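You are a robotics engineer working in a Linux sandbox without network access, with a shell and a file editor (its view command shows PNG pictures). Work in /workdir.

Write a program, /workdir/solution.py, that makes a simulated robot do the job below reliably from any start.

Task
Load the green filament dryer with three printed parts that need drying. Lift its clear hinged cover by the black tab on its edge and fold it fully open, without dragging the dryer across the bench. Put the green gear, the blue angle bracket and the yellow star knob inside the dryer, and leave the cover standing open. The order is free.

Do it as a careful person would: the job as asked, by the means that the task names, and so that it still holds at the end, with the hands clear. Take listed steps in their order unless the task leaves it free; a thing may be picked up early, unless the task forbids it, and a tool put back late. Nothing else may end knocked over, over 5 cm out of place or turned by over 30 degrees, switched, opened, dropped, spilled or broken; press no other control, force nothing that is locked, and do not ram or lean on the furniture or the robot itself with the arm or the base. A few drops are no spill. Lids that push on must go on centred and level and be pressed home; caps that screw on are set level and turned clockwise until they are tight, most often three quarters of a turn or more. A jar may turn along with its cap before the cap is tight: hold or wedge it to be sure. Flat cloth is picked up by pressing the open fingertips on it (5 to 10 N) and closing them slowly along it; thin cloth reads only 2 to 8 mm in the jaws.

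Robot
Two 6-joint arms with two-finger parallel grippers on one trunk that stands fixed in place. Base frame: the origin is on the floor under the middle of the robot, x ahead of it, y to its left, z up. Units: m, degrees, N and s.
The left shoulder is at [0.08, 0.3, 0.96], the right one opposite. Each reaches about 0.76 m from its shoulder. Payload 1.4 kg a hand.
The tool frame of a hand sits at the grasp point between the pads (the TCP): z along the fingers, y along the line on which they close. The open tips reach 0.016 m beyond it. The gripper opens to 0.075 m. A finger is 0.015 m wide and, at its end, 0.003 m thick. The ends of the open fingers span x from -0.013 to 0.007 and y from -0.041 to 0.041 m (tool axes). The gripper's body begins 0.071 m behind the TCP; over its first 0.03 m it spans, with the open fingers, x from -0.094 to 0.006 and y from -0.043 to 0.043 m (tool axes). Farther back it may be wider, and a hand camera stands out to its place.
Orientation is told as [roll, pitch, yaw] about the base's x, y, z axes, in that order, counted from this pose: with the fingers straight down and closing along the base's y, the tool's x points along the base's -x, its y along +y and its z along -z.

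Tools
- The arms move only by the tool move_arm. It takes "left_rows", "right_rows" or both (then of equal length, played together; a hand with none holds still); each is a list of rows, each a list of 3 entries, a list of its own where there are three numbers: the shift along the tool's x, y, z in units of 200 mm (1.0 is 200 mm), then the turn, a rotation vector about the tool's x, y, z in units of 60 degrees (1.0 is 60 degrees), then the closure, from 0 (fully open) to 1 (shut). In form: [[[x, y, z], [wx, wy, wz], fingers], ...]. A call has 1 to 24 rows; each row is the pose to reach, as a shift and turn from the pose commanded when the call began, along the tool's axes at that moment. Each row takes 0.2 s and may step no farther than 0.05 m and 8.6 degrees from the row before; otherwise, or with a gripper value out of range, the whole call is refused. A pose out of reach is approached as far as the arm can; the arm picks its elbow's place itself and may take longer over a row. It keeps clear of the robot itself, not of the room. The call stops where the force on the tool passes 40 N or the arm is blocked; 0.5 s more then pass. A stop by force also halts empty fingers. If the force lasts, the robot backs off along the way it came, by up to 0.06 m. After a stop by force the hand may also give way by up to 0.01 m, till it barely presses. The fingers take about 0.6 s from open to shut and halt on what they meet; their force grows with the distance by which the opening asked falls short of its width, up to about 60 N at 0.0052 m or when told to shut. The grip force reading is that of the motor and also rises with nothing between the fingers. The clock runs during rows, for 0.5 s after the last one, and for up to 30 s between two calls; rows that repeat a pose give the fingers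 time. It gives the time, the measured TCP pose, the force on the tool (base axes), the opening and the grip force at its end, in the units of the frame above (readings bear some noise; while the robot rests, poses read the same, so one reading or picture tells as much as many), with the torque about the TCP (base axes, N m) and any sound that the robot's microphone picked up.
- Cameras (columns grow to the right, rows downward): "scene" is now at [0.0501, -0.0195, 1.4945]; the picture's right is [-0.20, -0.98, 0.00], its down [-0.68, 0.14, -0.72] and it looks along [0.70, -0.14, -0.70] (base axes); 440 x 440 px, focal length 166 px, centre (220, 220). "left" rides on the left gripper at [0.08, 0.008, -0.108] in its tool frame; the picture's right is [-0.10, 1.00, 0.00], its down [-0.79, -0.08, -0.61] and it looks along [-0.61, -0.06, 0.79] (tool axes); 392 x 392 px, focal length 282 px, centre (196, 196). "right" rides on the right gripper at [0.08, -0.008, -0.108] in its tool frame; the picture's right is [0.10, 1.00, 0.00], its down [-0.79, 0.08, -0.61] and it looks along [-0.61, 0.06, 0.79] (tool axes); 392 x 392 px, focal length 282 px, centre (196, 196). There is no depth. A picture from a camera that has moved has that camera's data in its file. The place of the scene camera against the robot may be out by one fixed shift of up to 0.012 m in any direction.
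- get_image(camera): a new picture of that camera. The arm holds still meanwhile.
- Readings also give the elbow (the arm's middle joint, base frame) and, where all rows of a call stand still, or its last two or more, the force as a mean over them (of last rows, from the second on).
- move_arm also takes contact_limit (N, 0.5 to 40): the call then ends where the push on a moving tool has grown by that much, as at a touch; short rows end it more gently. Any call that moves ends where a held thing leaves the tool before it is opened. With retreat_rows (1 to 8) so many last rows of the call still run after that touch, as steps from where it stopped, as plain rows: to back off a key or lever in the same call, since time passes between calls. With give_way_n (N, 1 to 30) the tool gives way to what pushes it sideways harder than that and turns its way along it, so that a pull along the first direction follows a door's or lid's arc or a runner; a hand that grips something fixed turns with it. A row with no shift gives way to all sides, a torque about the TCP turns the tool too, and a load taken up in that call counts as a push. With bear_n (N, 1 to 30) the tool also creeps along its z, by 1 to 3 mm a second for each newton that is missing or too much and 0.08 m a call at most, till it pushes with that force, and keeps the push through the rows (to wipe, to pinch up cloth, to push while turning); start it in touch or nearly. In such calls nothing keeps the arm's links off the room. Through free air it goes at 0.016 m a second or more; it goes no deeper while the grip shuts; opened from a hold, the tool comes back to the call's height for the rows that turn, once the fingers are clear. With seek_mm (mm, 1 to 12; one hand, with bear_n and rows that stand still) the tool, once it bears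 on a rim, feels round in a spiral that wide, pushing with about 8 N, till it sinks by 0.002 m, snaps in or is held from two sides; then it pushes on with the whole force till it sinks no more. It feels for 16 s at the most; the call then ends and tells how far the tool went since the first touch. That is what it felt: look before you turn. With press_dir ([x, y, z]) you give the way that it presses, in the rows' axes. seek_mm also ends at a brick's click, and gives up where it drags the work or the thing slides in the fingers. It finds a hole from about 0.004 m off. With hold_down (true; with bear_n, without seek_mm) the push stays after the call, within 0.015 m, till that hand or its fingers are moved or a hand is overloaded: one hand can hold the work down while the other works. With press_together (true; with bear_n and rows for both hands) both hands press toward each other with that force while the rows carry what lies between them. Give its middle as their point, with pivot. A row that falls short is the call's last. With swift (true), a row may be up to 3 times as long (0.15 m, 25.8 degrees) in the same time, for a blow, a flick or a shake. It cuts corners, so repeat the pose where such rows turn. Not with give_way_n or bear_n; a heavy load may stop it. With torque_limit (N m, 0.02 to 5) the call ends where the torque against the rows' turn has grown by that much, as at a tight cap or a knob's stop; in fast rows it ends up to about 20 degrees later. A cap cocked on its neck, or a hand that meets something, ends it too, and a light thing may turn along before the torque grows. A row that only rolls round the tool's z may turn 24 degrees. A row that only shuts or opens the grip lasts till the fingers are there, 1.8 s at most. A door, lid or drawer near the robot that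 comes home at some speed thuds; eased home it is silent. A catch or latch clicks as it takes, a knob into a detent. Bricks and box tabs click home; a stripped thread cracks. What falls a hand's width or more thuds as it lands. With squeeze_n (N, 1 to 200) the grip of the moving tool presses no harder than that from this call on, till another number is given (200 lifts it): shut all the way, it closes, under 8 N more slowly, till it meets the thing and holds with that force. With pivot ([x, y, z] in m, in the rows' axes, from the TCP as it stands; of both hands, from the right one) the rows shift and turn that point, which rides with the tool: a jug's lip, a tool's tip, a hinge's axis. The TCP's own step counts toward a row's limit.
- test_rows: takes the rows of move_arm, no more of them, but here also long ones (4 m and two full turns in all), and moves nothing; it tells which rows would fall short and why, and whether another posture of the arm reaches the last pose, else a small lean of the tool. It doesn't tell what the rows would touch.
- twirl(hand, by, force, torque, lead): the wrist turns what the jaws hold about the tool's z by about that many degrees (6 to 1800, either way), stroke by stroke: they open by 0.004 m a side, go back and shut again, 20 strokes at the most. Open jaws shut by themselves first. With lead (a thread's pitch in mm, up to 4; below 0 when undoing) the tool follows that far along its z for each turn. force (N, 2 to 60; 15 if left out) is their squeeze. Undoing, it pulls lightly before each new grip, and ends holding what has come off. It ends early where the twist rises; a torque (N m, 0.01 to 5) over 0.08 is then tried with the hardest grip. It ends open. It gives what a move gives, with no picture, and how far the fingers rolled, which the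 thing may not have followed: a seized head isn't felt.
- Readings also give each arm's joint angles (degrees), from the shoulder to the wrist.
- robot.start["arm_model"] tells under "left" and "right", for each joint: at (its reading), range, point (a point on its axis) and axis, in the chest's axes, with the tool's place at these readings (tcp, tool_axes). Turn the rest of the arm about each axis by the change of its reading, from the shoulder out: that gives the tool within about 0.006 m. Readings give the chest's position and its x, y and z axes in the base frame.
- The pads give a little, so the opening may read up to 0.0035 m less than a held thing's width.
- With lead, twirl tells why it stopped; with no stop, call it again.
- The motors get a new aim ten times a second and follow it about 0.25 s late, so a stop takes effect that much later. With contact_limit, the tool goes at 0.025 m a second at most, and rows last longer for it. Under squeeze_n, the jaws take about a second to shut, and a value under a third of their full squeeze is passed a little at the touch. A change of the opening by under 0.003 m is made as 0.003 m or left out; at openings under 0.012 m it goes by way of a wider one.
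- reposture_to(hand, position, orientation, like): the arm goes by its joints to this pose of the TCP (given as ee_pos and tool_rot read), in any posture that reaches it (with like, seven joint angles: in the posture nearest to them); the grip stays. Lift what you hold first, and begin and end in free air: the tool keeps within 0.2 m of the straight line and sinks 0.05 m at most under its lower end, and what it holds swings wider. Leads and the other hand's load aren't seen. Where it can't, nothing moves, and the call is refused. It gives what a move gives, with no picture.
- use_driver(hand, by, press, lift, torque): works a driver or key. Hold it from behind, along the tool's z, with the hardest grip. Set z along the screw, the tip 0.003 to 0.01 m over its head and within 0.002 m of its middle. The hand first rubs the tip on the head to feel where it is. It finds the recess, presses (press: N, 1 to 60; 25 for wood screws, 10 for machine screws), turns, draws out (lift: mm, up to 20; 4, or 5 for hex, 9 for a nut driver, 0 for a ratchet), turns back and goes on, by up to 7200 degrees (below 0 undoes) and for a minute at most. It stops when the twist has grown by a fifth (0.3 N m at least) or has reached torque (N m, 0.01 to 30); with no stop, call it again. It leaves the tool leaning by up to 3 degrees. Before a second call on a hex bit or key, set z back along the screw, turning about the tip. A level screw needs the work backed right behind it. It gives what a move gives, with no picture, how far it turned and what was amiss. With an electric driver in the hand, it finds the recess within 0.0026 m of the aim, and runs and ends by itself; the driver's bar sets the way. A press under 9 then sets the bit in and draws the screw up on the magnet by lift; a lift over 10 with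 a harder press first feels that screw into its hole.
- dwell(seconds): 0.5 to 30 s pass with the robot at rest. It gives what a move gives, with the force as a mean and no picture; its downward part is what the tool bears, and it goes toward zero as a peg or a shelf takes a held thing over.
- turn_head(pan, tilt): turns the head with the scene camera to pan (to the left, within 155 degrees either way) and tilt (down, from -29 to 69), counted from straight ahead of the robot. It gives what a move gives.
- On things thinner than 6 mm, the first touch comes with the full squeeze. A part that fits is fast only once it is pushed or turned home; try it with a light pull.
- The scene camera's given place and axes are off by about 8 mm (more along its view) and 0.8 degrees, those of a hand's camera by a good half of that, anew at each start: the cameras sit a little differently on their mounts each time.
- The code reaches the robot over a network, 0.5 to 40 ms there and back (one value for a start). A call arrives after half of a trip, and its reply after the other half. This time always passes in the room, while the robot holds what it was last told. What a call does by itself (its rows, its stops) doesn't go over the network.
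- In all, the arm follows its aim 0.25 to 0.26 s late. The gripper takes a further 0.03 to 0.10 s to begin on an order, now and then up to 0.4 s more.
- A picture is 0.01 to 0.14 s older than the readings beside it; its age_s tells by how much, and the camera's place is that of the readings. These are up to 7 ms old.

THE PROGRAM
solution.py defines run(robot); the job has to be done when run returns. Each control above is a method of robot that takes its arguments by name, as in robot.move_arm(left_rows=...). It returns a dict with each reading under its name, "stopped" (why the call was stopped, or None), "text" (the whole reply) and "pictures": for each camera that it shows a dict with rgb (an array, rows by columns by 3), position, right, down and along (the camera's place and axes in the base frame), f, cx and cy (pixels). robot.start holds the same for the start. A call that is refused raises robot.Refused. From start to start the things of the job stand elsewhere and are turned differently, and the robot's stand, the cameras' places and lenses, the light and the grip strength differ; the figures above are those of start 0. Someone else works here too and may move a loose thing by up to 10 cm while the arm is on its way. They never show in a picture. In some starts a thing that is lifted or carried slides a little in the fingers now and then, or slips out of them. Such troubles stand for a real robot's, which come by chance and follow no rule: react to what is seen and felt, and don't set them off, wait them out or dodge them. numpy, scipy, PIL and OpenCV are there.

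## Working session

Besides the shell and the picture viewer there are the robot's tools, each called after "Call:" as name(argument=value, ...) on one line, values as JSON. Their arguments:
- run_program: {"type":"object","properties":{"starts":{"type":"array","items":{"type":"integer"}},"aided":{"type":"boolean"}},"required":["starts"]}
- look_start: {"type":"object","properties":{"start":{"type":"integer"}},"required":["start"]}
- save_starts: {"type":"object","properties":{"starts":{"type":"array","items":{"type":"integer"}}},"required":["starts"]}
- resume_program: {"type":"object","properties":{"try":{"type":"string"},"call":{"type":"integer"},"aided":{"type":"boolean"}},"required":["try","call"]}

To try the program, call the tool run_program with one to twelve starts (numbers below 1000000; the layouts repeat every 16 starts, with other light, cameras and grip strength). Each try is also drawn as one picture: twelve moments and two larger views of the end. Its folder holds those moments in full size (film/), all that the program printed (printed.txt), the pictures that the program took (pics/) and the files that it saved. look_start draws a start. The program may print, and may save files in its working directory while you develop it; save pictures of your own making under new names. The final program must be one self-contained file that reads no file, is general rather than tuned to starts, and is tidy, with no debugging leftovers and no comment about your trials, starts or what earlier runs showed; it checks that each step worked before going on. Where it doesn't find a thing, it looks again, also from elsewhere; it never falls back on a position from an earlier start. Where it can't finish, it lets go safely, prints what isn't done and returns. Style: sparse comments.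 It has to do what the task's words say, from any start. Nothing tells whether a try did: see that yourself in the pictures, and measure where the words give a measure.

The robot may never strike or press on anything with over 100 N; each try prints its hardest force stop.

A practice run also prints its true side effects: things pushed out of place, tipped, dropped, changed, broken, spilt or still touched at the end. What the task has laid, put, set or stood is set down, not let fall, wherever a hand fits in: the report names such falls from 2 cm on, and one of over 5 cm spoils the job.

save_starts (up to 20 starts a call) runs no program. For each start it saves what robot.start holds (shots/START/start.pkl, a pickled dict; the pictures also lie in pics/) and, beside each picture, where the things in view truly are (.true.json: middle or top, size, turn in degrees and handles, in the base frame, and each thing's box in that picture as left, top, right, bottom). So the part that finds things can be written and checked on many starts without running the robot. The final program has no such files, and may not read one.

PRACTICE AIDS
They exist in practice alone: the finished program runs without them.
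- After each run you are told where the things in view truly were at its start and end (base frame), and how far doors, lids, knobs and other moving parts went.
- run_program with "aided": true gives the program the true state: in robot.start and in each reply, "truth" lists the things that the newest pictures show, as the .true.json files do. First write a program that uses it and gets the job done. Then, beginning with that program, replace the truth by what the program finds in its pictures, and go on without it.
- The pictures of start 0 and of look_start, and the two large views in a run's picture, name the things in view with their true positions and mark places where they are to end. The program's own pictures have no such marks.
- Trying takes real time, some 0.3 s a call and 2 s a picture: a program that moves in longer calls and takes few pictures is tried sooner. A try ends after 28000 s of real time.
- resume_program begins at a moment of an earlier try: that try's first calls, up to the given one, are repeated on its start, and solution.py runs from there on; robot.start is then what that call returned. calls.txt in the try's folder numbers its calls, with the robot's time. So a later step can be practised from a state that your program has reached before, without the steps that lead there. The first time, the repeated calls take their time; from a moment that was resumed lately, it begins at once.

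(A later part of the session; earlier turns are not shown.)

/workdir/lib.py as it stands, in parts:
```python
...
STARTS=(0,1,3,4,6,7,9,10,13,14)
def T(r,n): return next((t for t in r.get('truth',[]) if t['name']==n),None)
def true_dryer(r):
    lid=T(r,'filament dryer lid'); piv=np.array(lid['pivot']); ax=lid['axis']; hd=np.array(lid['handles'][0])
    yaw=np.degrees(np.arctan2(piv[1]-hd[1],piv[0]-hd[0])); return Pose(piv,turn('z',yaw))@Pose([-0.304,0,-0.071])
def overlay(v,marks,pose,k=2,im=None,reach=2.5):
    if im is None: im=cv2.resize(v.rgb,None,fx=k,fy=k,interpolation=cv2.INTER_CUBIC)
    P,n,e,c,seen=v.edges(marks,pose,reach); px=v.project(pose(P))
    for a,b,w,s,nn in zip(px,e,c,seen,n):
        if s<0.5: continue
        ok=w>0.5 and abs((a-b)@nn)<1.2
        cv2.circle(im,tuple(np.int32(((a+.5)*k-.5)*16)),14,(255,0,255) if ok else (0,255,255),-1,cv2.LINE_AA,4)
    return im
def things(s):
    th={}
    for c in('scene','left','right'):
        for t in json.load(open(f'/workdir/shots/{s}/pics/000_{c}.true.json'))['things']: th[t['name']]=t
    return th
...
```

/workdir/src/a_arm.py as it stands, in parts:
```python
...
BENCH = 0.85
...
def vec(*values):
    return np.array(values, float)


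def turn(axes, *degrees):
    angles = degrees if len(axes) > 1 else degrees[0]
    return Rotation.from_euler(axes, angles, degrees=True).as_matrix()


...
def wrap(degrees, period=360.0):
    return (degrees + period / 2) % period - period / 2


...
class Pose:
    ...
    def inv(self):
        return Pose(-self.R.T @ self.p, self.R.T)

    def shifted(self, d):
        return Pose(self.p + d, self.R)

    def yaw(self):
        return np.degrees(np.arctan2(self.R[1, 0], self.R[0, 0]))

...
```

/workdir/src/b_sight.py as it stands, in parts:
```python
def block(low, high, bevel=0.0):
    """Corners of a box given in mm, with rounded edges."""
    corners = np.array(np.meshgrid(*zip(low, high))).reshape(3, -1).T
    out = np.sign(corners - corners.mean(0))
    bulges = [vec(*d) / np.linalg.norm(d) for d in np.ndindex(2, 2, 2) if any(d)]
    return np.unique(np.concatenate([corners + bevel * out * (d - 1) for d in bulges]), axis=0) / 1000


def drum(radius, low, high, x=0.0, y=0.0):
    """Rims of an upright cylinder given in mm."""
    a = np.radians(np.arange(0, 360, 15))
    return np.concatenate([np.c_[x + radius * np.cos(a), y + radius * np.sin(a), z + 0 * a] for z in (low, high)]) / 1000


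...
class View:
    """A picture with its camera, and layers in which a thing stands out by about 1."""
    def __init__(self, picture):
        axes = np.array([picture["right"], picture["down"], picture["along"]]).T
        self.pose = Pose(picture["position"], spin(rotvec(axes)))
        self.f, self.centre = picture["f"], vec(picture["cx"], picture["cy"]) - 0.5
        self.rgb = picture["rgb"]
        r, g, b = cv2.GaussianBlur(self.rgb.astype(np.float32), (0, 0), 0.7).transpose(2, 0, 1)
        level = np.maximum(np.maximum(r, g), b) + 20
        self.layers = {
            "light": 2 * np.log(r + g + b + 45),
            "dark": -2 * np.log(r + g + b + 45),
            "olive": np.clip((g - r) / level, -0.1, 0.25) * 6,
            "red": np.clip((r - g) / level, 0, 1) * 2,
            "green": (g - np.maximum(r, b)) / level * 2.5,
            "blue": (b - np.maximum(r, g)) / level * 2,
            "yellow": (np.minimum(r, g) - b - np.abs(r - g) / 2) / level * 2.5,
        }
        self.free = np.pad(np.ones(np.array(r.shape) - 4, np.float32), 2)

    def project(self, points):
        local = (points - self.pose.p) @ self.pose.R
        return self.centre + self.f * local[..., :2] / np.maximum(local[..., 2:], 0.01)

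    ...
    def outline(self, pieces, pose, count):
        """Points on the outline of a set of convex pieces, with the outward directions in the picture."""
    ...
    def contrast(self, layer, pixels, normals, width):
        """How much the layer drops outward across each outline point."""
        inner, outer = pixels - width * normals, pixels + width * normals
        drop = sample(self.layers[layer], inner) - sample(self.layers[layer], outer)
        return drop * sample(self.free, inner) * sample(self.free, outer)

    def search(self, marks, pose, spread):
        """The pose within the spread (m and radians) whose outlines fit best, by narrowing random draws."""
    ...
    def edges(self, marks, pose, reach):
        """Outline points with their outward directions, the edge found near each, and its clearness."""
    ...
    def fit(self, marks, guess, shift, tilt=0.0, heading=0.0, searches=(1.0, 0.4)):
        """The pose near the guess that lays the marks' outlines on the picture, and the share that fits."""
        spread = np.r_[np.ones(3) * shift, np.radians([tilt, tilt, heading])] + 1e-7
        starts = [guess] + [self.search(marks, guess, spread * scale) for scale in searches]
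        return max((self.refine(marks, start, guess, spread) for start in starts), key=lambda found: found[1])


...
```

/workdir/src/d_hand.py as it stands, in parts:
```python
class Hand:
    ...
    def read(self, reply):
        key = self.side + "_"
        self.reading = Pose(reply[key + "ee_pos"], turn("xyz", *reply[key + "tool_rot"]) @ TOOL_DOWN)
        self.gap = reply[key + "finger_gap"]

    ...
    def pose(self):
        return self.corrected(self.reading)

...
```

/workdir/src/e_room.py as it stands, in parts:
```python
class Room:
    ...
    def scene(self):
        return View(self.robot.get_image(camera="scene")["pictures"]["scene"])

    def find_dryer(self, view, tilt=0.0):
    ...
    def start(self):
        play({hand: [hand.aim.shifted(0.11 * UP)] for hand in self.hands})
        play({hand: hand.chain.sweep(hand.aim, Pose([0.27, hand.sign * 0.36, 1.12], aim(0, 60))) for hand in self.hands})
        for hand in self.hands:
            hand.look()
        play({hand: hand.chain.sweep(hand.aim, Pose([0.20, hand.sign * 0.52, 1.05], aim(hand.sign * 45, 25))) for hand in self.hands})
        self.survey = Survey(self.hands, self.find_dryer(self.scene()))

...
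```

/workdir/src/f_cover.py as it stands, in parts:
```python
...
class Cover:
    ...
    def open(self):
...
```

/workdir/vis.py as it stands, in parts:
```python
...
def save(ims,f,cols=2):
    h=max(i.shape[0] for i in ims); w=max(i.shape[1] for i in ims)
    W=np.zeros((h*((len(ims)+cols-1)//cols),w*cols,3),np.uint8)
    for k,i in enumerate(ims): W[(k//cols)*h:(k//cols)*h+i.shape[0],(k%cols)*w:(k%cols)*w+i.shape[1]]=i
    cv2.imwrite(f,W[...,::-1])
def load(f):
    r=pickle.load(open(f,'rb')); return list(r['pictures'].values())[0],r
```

View /tmp/a.png

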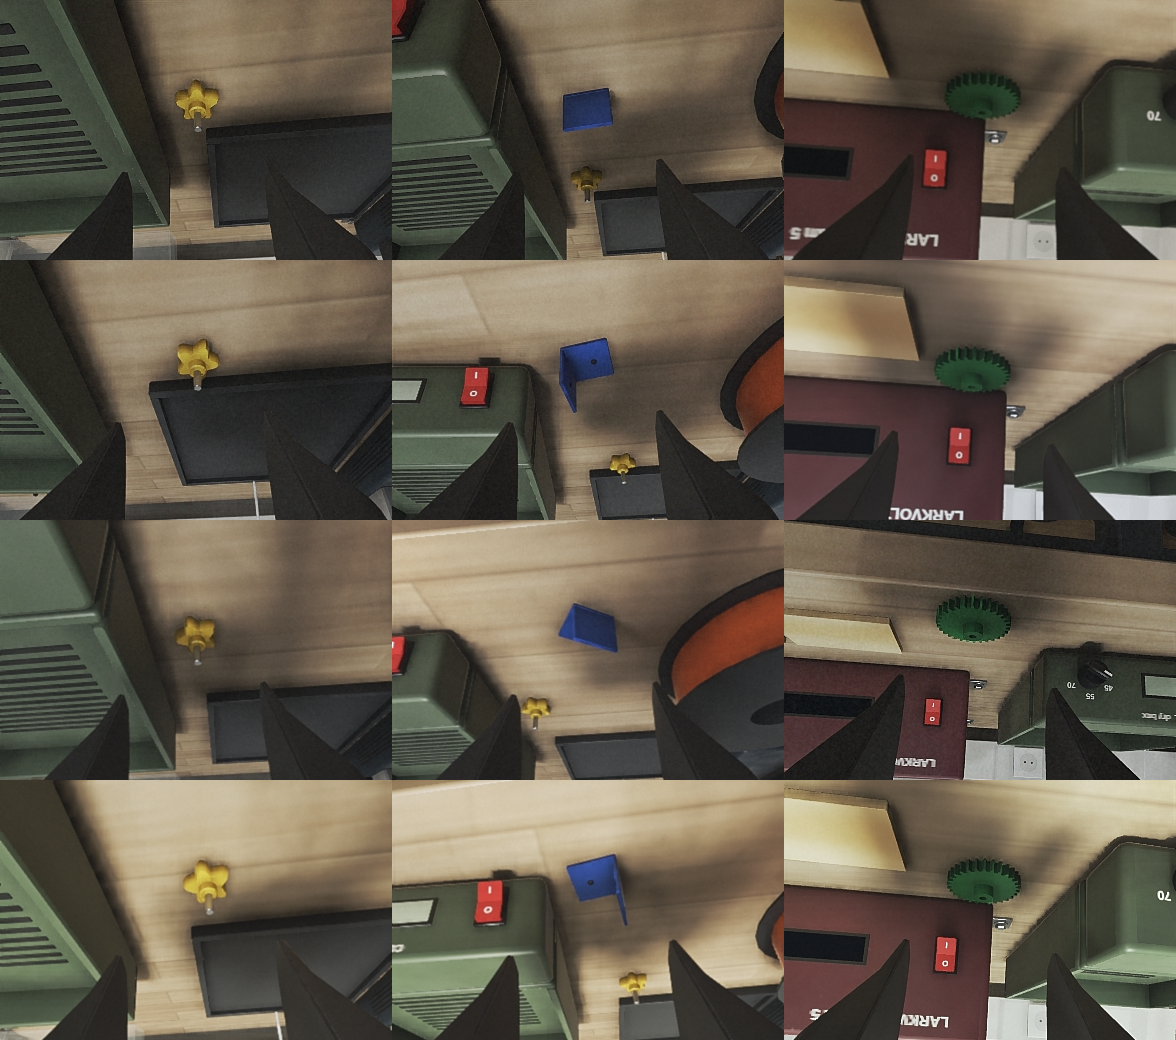

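```bash
cd /workdir && python3 - <<'E'
from lib import *
ims=[]
for j,nm,k in((1,'yellow knob',5),(3,'plastic gear',3.3)):
  for s in (1,7,14,5):
    fs=sorted(glob.glob(f'runs/015_start{s}/p*.pkl')); i=[i for i,f in enumerate(fs) if 'scene' in f][-1]
    p,r=load(fs[i+j]); v=View(p); L=v.layers['yellow' if j==1 else 'green']
    n,lab,st,mid=cv2.connectedComponentsWithStats(np.uint8(L>0.5)); q=1+np.argmax(st[1:,4]*(st[1:,1]<150)*(st[1:,0]>100)*(st[1:,0]<260)); cx,cy=mid[q]; cy+=6*(j==1)
    print(nm,s,st[q],'max',L[lab==q].mean().round(2),'bg',np.median(L[int(cy)-40:int(cy)-30,int(cx)-20:int(cx)+20]).round(2),T(r,nm)['yaw'])
    ims.append(cv2.warpAffine(np.uint8(np.clip(p['rgb']*1.5,0,255)),np.array([[k,0,150-k*cx],[0,k,150-k*cy]]),(300,300),flags=cv2.INTER_CUBIC))
save(ims,'/tmp/a.png',4)
E
```

```text
yellow knob 1 [ 175   81   44   39 1121] max 0.84 bg 0.29 33.0
yellow knob 7 [ 177   80   42   39 1115] max 0.85 bg 0.25 154.0
yellow knob 14 [175  98  40  34 950] max 0.72 bg 0.25 55.0
yellow knob 5 [ 182   81   47   42 1323] max 0.93 bg 0.31 -166.0
plastic gear 1 [ 162   74   73   45 2181] max 0.64 bg -0.25 -150.0
plastic gear 7 [ 151   89   74   42 1984] max 0.63 bg -0.23 92.0
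plastic gear 14 [ 153   76   72   46 2104] max 0.66 bg -0.25 -11.0
plastic gear 5 [ 164   81   71   43 2072] max 0.7 bg -0.24 -132.0
```

View /tmp/a.png

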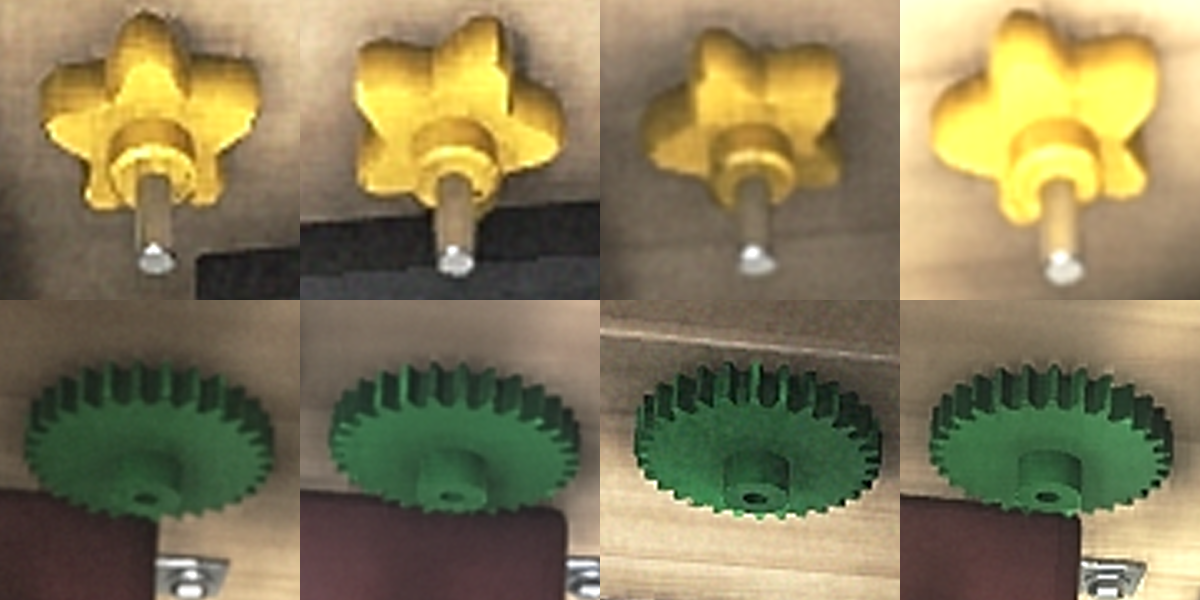

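```bash
cd /workdir && python3 - <<'E'
from lib import *
fs=[sorted(glob.glob(f'runs/015_start{s}/*scene.pkl'))[-1] for s in(1,7,14,5)]+[f'runs/009_start{s}/scene.pkl' for s in STARTS]
for f in fs:
    p,r=load(f); v=View(p); d=true_dryer(r)
    room=Room.__new__(Room); room.shut='009' in f
    seen=room.find_dryer(v,0.8); v.pose=d@seen.inv()@v.pose
    rgb=cv2.GaussianBlur(p['rgb'].astype(np.float32),(0,0),0.7); R,G,B=rgb.transpose(2,0,1); lev=rgb.max(2)+20
    gr=(G-R)/lev; ye=v.layers['yellow']; bl=v.layers['blue']
    def at(L,c,w=2,fn=np.max):
        u,w_=np.round(v.project(np.array(c))).astype(int); return fn(L[w_-w:w_+w+1,u-w:u+w+1])
    o=f[5:16]+f' f{v.f:.0f}'
    t=T(r,'plastic gear'); o+=f" gear {at(gr,t['centre'],1,np.median):.2f} dryer {at(gr,d([0.02,0.06,0.07]),1,np.median):.2f} well {at(gr,d([0.26,0.0,0.03]),2,np.max):.2f} bench {at(gr,d([-0.05,-0.05,0]),2,np.median):.2f}"
    t=T(r,'yellow knob'); o+=f" | knob {at(ye,t['centre'],3):.2f} bench {at(ye,d([-0.05,-0.05,0]),2,np.median):.2f} blank {at(ye,T(r,'plywood blank')['centre'],4):.2f}" if t else ''
    t=T(r,'plastic bracket'); o+=f" | br {at(bl,t['centre'],3):.2f}" if t else ''
    print(o)
E
```

```text
015_start1/ f219 gear -0.11 dryer 0.10 well 0.11 bench -0.09 | knob 0.21 bench 0.24 blank 0.08 | br -0.42
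015_start7/ f604 gear -0.09 dryer 0.12 well 0.12 bench -0.05 | knob 0.18 bench 0.21 blank 0.29 | br 0.02
015_start14 f470 gear -0.07 dryer 0.11 well 0.11 bench -0.08 | knob 0.19 bench 0.29 blank 0.50 | br -0.07
015_start5/ f178 gear -0.07 dryer 0.13 well 0.12 bench -0.04 | knob 0.32 bench 0.24 blank 0.20 | br -0.10
009_start0/ f166 gear 0.46 dryer 0.09 well 0.04 bench -0.04 | knob 1.07 bench 0.19 blank 0.31 | br 0.85
009_start1/ f219 gear 0.47 dryer 0.10 well 0.07 bench -0.09 | knob 0.85 bench 0.23 blank 0.48 | br 0.86
009_start3/ f197 gear 0.50 dryer 0.17 well 0.11 bench -0.01 | knob 1.20 bench 0.17 blank 0.29 | br 0.95
009_start4/ f183 gear 0.52 dryer 0.17 well 0.10 bench -0.01 | knob 1.21 bench 0.19 blank 0.34 | br 0.99
009_start6/ f202 gear 0.51 dryer 0.13 well 0.08 bench 0.01 | knob 1.07 bench 0.05 blank 0.52 | br 0.89
009_start7/ f604 gear 0.43 dryer 0.12 well 0.08 bench -0.05 | knob 1.13 bench 0.21 blank 0.43 | br 0.92
009_start9/ f183 gear 0.49 dryer 0.12 well 0.08 bench -0.05 | knob 1.17 bench 0.25 blank 0.45 | br 0.96
009_start10 f219 gear 0.46 dryer 0.08 well 0.05 bench -0.09 | knob 1.05 bench 0.38 blank 0.59 | br 0.84
009_start13 f207 gear 0.51 dryer 0.13 well 0.10 bench -0.07 | knob 1.15 bench 0.20 blank 0.40 | br 0.91
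009_start14 f470 gear 0.46 dryer 0.11 well 0.08 bench -0.08 | knob 0.97 bench 0.29 blank 0.55 | br 0.91
```

```bash
cd /workdir && python3 - <<'E'
import re
s=open('lib.py').read()
s=s.replace("yaw=np.degrees(np.arctan2(piv[1]-hd[1],piv[0]-hd[0]));","yaw=np.degrees(np.arctan2(piv[1]-hd[1],piv[0]-hd[0])) if lid['now']<5 else np.degrees(np.arctan2(-ax[0],ax[1]));")
s+='''
SCENES=[sorted(glob.glob(f'/workdir/runs/015_start{s}/*scene.pkl'))[-1] for s in(1,7,14,5)]+[f'/workdir/runs/009_start{s}/scene.pkl' for s in STARTS]
def wire(v,pieces,pose,im,k,col=(255,0,255)):
    for pc in pieces:
        px=v.project(pose(pc)); h=cv2.convexHull(np.int32(((px+.5)*k-.5)*16)); cv2.polylines(im,[h],True,col,1,cv2.LINE_AA,4)
    return im
'''
open('lib.py','w').write(s)
s=open('src/b_sight.py').read()
s=s.replace('''"green": (g - np.maximum(r, b)) / level * 2.5,''','''"green": np.minimum(g - r, 1.5 * (g - b)) / level * 2.2,''')
open('src/b_sight.py','w').write(s)
E
python3 - <<'E'
from lib import *
ims=[]
for f in SCENES[1:3]:
    p,r=load(f); v=View(p); d=true_dryer(r)
    room=Room.__new__(Room); room.shut='009' in f
    seen=room.find_dryer(v,0.8); v.pose=d@seen.inv()@v.pose
    pv=T(r,'laser engraver lid')['pivot']; E=Pose([pv[0]-0.89+0.484,pv[1],BENCH])
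    def disc(r,y,z,x=-3): 
        a=np.radians(np.arange(0,360,30)); return np.c_[x+0*a,y+r*np.cos(a),z+r*np.sin(a)]/1000
    pcs=[block((0,-210,0),(45,210,110),3),block((45,-210,0),(410,210,135)),disc(12,-60,55),disc(12,-110,55),block((-1,-200,66),(-1,-140,98)),block((-9,172,40),(-2,188,70)),block((55,-60,170),(65,60,178))]
    k=2.2; im=cv2.resize(p['rgb'],None,fx=k,fy=k,interpolation=cv2.INTER_CUBIC); wire(v,pcs,E,im,k)
    wire(v,[drum(98,60,64),drum(98,0,4)],Pose([*T(r,'filament spool')['centre'][:2],BENCH]),im,k)
    ims.append(im[60:600,280:900]); print(p['rgb'].shape)
save(ims,'/tmp/a.png',2)
E
```

```text
Traceback (most recent call last):
  File "<stdin>", line 7, in <module>
TypeError: 'NoneType' object is not subscriptable
```

View /tmp/a.png

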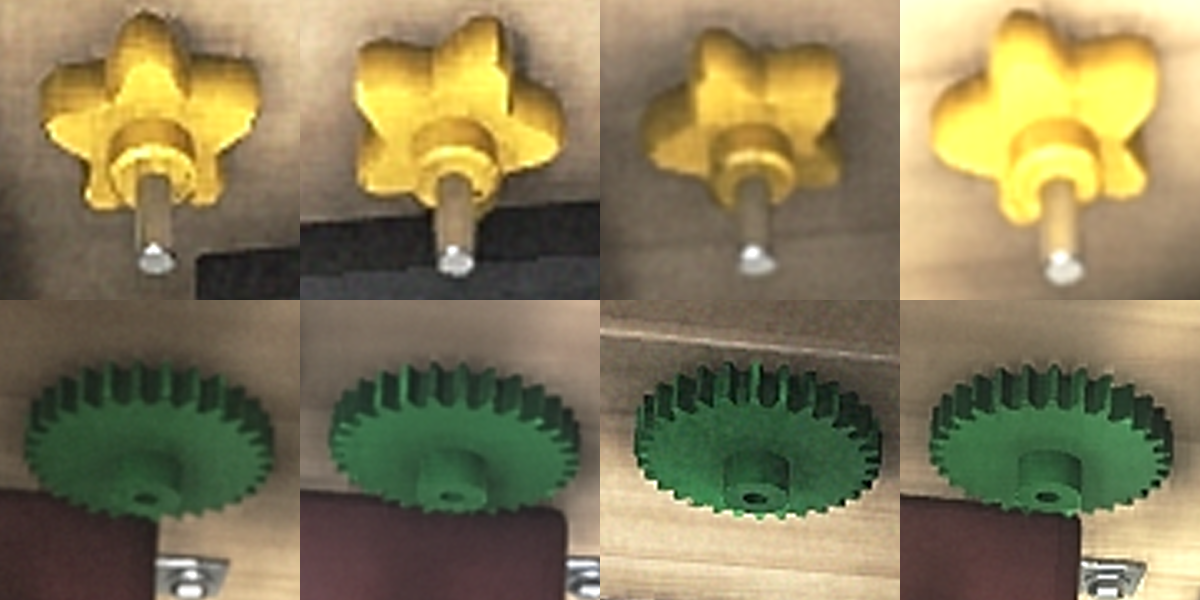

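```bash
cd /workdir && cat >> lib.py <<'E'
import re
def startno(f): return int(re.search(r'start(\d+)',f).group(1))%16
def true_engraver(s):
    t=things(s); 
    if 'laser engraver lid' in t: pv=t['laser engraver lid']['pivot']
    return Pose([pv[0]-0.89+0.484,pv[1],BENCH])
E
cat > t1.py <<'E'
from lib import *
ims=[]
for f in SCENES[1:3]:
    p,r=load(f); v=View(p); d=true_dryer(r)
    room=Room.__new__(Room); room.shut='009' in f
    seen=room.find_dryer(v,0.8); v.pose=d@seen.inv()@v.pose
    E=true_engraver(startno(f))
    def disc(r,y,z,x=-3): 
        a=np.radians(np.arange(0,360,30)); return np.c_[x+0*a,y+r*np.cos(a),z+r*np.sin(a)]/1000
    pcs=[block((0,-210,0),(45,210,110),3),block((45,-210,0),(410,210,135)),disc(12,-60,55),disc(12,-110,55),block((-1,-200,66),(-1,-140,98)),block((-9,172,40),(-2,188,70)),block((55,-60,170),(65,60,178))]
    k=2.2; im=cv2.resize(p['rgb'],None,fx=k,fy=k,interpolation=cv2.INTER_CUBIC); wire(v,pcs,E,im,k)
    wire(v,[drum(98,60,64),drum(98,0,4)],Pose([*T(r,'filament spool')['centre'][:2],BENCH]),im,k)
    ims.append(im[60:600,280:900]); print(p['rgb'].shape)
save(ims,'/tmp/a.png',2)
E
python3 t1.py
```

```text
(440, 440, 3)
(440, 440, 3)
```

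View /tmp/a.png

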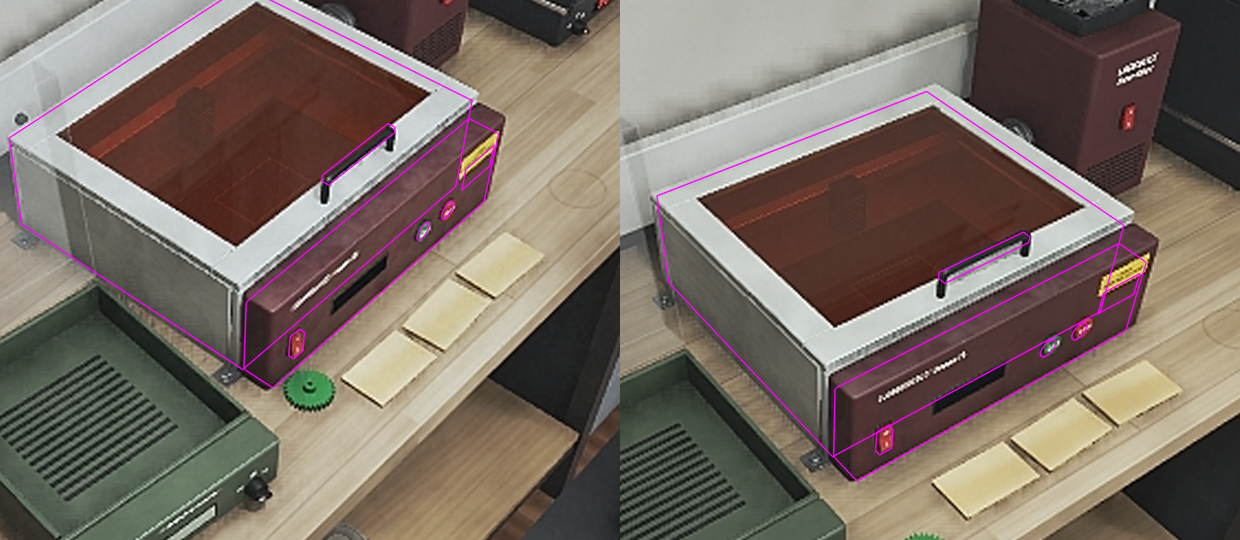

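```bash
cd /workdir && cat > cal_e.py <<'E'
from lib import *
V=[]
for f in SCENES:
    p,r=load(f); v=View(p); d=true_dryer(r)
    room=Room.__new__(Room); room.shut='009' in f
    seen=room.find_dryer(v,0.8); v.pose=d@seen.inv()@v.pose
    V.append((v,true_engraver(startno(f))))
def disc(r,y,z,x=-3): 
    a=np.radians(np.arange(0,360,30)); return np.c_[x+0*a,y+r*np.cos(a),z+r*np.sin(a)]/1000
def marks(x):
    return [("red",[block((x[0],-x[1],0),(x[3],x[1],x[2]),4)],160),("green",[disc(11,-60,55)],20),("red",[disc(11,-110,55),block((-9,172,40),(-2,188,70))],40),("yellow",[block((-1,x[4],x[6]),(-1,x[5],x[7]))],40)]
def score(x):
    t=0
    for v,E in V:
        for layer,pcs,n in marks(x):
            P,N=v.outline(pcs,E,n); t+=np.clip(v.contrast(layer,v.project(E(P)),N,0.8),-.2,0.6).mean()
    return t/len(V)
x=vec(0,215,128,45,-205,-130,85,115)
for step in(4,4,2,2,1):
    for i in range(len(x)):
        x=max((x+np.eye(len(x))[i]*d*step for d in(-2,-1,0,1,2)),key=score)
    print(x,score(x))
for v,E in V:
    pose,sh=v.fit(marks(x),E.shifted(vec(0.012,-0.01,0)),vec(0.012,0.012,0.002),0,2,[1]); print(round(sh,2),((pose.p-E.p)*1000).round(1),round(pose.yaw(),1),[round(float(v.edges([m],pose,2.5)[3].mean()),2) for m in marks(x)])
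E
python3 cal_e.py
```

```text
[   4.  219.  132.   45. -205. -126.   89.  123.] 0.87850374
[   4.  215.  132.   45. -205. -126.   93.  127.] 0.912007
[   2.  217.  132.   45. -205. -126.   91.  127.] 0.9205346
[   2.  217.  132.   45. -203. -126.   91.  127.] 0.9210011
[   2.  217.  131.   45. -204. -126.   91.  127.] 0.9213807
0.67 [ 0.2 -8.4  0.1] -0.3 [0.76, 1.0, 0.93, 0.98]
0.71 [-2.1  0.2 -0.6] -0.2 [0.75, 1.0, 0.96, 0.95]
0.65 [ 1.1 -2.2  0.3] -0.2 [0.7, 1.0, 0.98, 0.94]
0.66 [ 4.7 -9.1 -0.5] 0.3 [0.86, 1.0, 0.7, 0.96]
0.78 [ 7.  -4.9 -1. ] 0.8 [0.96, 1.0, 0.63, 0.96]
0.67 [ 0.8 -7.5  0.2] -0.1 [0.76, 1.0, 0.93, 0.98]
0.76 [-1.4 -2.8 -1.4] 0.1 [0.92, 1.0, 0.88, 0.95]
0.76 [ 0.4 -7.6 -0. ] -0.2 [0.92, 1.0, 0.82, 0.96]
0.71 [ 0.5 -2.2 -1.2] 0.1 [0.84, 1.0, 0.9, 0.96]
0.7 [-3.2  1.8 -0.8] -0.4 [0.75, 1.0, 0.97, 0.95]
0.68 [ 4.2 -7.   0.1] 0.5 [0.87, 1.0, 0.93, 0.99]
0.65 [ 0.  -2.3 -1.1] 0.1 [0.74, 1.0, 0.87, 0.95]
0.7 [ 4.4 -6.6 -0.2] 0.3 [0.84, 1.0, 0.88, 0.97]
0.65 [ 0.4 -1.   0.2] -0.2 [0.71, 1.0, 0.98, 0.95]
```

```bash
cd /workdir && cat > cal_p.py <<'E'
from lib import *
import itertools
D={'yellow knob':[], 'plastic bracket':[], 'plastic gear':[]}
for s in (1,7,14,5):
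    fs=sorted(glob.glob(f'runs/015_start{s}/p*.pkl')); i=[i for i,f in enumerate(fs) if 'scene' in f][-1]
    for j,nm in enumerate(D): D[nm].append(fs[i+1+j])
for s in (3,6,13,9): D['plastic bracket'].append(f'runs/009_start{s}/left_bracket.pkl'); D['plastic gear'].append(f'runs/009_start{s}/right_gear.pkl')
def knob(x): 
    a=np.radians(np.arange(5)*72+x[5])
    return [drum(x[0],0,x[1],x[2]*np.cos(b),x[2]*np.sin(b)) for b in a]+[drum(x[3],0,x[1]),drum(7,x[1],x[4])]
def gear(x): return [drum(x[0],0,x[1]),drum(8,x[1],16)]
def brk(x): return [block((-18,-x[1],0),(18,x[1],x[0])),block((-18,-x[1],0),(-18+x[0],x[1],36))]
for nm,layer,make,x,yaws in(('yellow knob','yellow',knob,vec(6,11,12,12,17,0),(0,18,36,54)),('plastic gear','green',gear,vec(27,8),(0,)),('plastic bracket','blue',brk,vec(4,18),(0,90,180,270))):
    V=[]
    for f in D[nm]:
        p,r=load(f); v=View(p); t=T(r,nm) or things(startno(f))[nm]
        v.free[180:]=0
        best=max(((v.fit([(layer,make(x),150)],Pose([*t['centre'][:2],BENCH],turn('z',t['yaw']+y)),0.01,2,4),y) for y in yaws),key=lambda a:a[0][1])
        print(nm,best[1],round(best[0][1],2),((best[0][0].p-[*t['centre'][:2],BENCH])*1000).round(1),round(wrap(best[0][0].yaw()-t['yaw'])));V.append([v,best[0][0]])
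    def score(x):
        t=0
        for v,E in V:
            P,N=v.outline(make(x),E,200); t+=np.clip(v.contrast(layer,v.project(E(P)),N,0.8),-.2,0.8).mean()
        return t/len(V)
    for step in(.5,.5,.25,.25):
        for i in range(len(x)): x=max((x+np.eye(len(x))[i]*d*step for d in(-2,-1,0,1,2)),key=score)
        for w in V: w[1]=w[0].fit([(layer,make(x),150)],w[1],0.001,1,3,[])[0]
    print(x,score(x),[round(w[0].fit([(layer,make(x),150)],w[1],0.001,1,3,[])[1],2) for w in V])
E
python3 cal_p.py
```

```text
yellow knob 0 0.58 [14.8 -3.4  0.1] -1
yellow knob 0 0.6 [ 7.5 -3.7 -6.5] 0
yellow knob 0 0.4 [ 5.2 -3.2 -1.3] 0
yellow knob 0 0.58 [ 6.8 -3.8  0.7] -1
[ 5.5  10.5  12.   12.5  17.5   0.25] 0.19830433 [np.float32(0.64), np.float32(0.82), np.float32(0.49), np.float32(0.69)]
plastic gear 0 0.85 [-2.8  2.9  3. ] -1
plastic gear 0 0.9 [-6.4 -1.1 11.1] 0
plastic gear 0 0.85 [-5.5 -1.9  3.3] 1
plastic gear 0 0.79 [-1.6 -0.9 -1.9] 1
plastic gear 0 0.83 [8.2 3.2 2.9] 0
plastic gear 0 0.85 [24.1  2.9  1.5] 0
plastic gear 0 0.72 [-7.6 -2.4  2. ] -1
plastic gear 0 0.77 [0.2 0.4 4.6] 1
[27.    7.75] 0.338862 [np.float32(0.85), np.float32(0.87), np.float32(0.85), np.float32(0.88), np.float32(0.83), np.float32(0.88), np.float32(0.7), np.float32(0.73)]
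plastic bracket 270 0.98 [16.3 -1.2 -0.9] -89
plastic bracket 180 0.91 [ 8.9 -1.  -9.4] -179
plastic bracket 270 0.99 [ 12.3  -5.3 -10.7] -91
plastic bracket 270 0.95 [-2.7 -5.8  3.7] -93
plastic bracket 270 0.96 [ 14.  -24.7  -3.3] -90
plastic bracket 270 1.0 [-1.4  0.9 -0.6] -90
plastic bracket 270 1.0 [ 5.7 -5.7 -1.8] -91
plastic bracket 270 0.94 [16.  -1.9 -4.7] -93
[ 3.5 18. ] 0.56587636 [np.float32(0.98), np.float32(0.94), np.float32(0.99), np.float32(1.0), np.float32(0.98), np.float32(0.99), np.float32(0.99), np.float32(0.95)]
```

```bash
cd /workdir && cat > t2.py <<'E'
from lib import *
ims=[];b=[]
def knob(x): 
    a=np.radians(np.arange(5)*72+x[5])
    return [drum(x[0],0,x[1],x[2]*np.cos(b),x[2]*np.sin(b)) for b in a]+[drum(x[3],0,x[1]),drum(7,x[1],x[4])]
for s in (1,7,14,5):
    fs=sorted(glob.glob(f'runs/015_start{s}/p*.pkl')); i=[i for i,f in enumerate(fs) if 'scene' in f][-1]
    p,r=load(fs[i+1]); v=View(p); t=T(r,'yellow knob'); M=[('yellow',knob([5.5,10.5,12,12.5,17.5,0]),150)]
    pose,sh=v.fit(M,Pose([*t['centre'][:2],BENCH],turn('z',t['yaw'])),0.01,2,4)
    cx,cy=np.int32(v.project(pose.p)); cy+=10
    L=np.uint8(np.clip(v.layers['yellow']*200,0,255))[...,None].repeat(3,2)
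    im=overlay(v,M,pose,5,cv2.resize(L,None,fx=5,fy=5,interpolation=cv2.INTER_CUBIC)); ims.append(im[cy*5-150:cy*5+150,cx*5-150:cx*5+150])
    print(p['rgb'][cy-22:cy+4:3,cx-8].tolist())
save(ims,'/tmp/a.png',4)
E
python3 t2.py
```

```text
[[96, 82, 65], [106, 86, 63], [111, 87, 44], [121, 95, 44], [115, 84, 21], [151, 127, 43], [159, 132, 52], [141, 114, 43], [125, 97, 32]]
[[106, 92, 76], [93, 70, 35], [130, 100, 43], [160, 133, 52], [177, 158, 61], [178, 154, 63], [167, 143, 56], [162, 137, 55], [167, 142, 60]]
[[107, 84, 39], [149, 117, 52], [181, 153, 73], [175, 148, 59], [172, 145, 57], [161, 131, 55], [122, 94, 40], [102, 81, 31], [106, 83, 38]]
[[168, 135, 53], [199, 173, 66], [210, 191, 77], [221, 203, 86], [219, 202, 86], [215, 195, 80], [205, 183, 71], [197, 170, 67], [188, 160, 60]]
```

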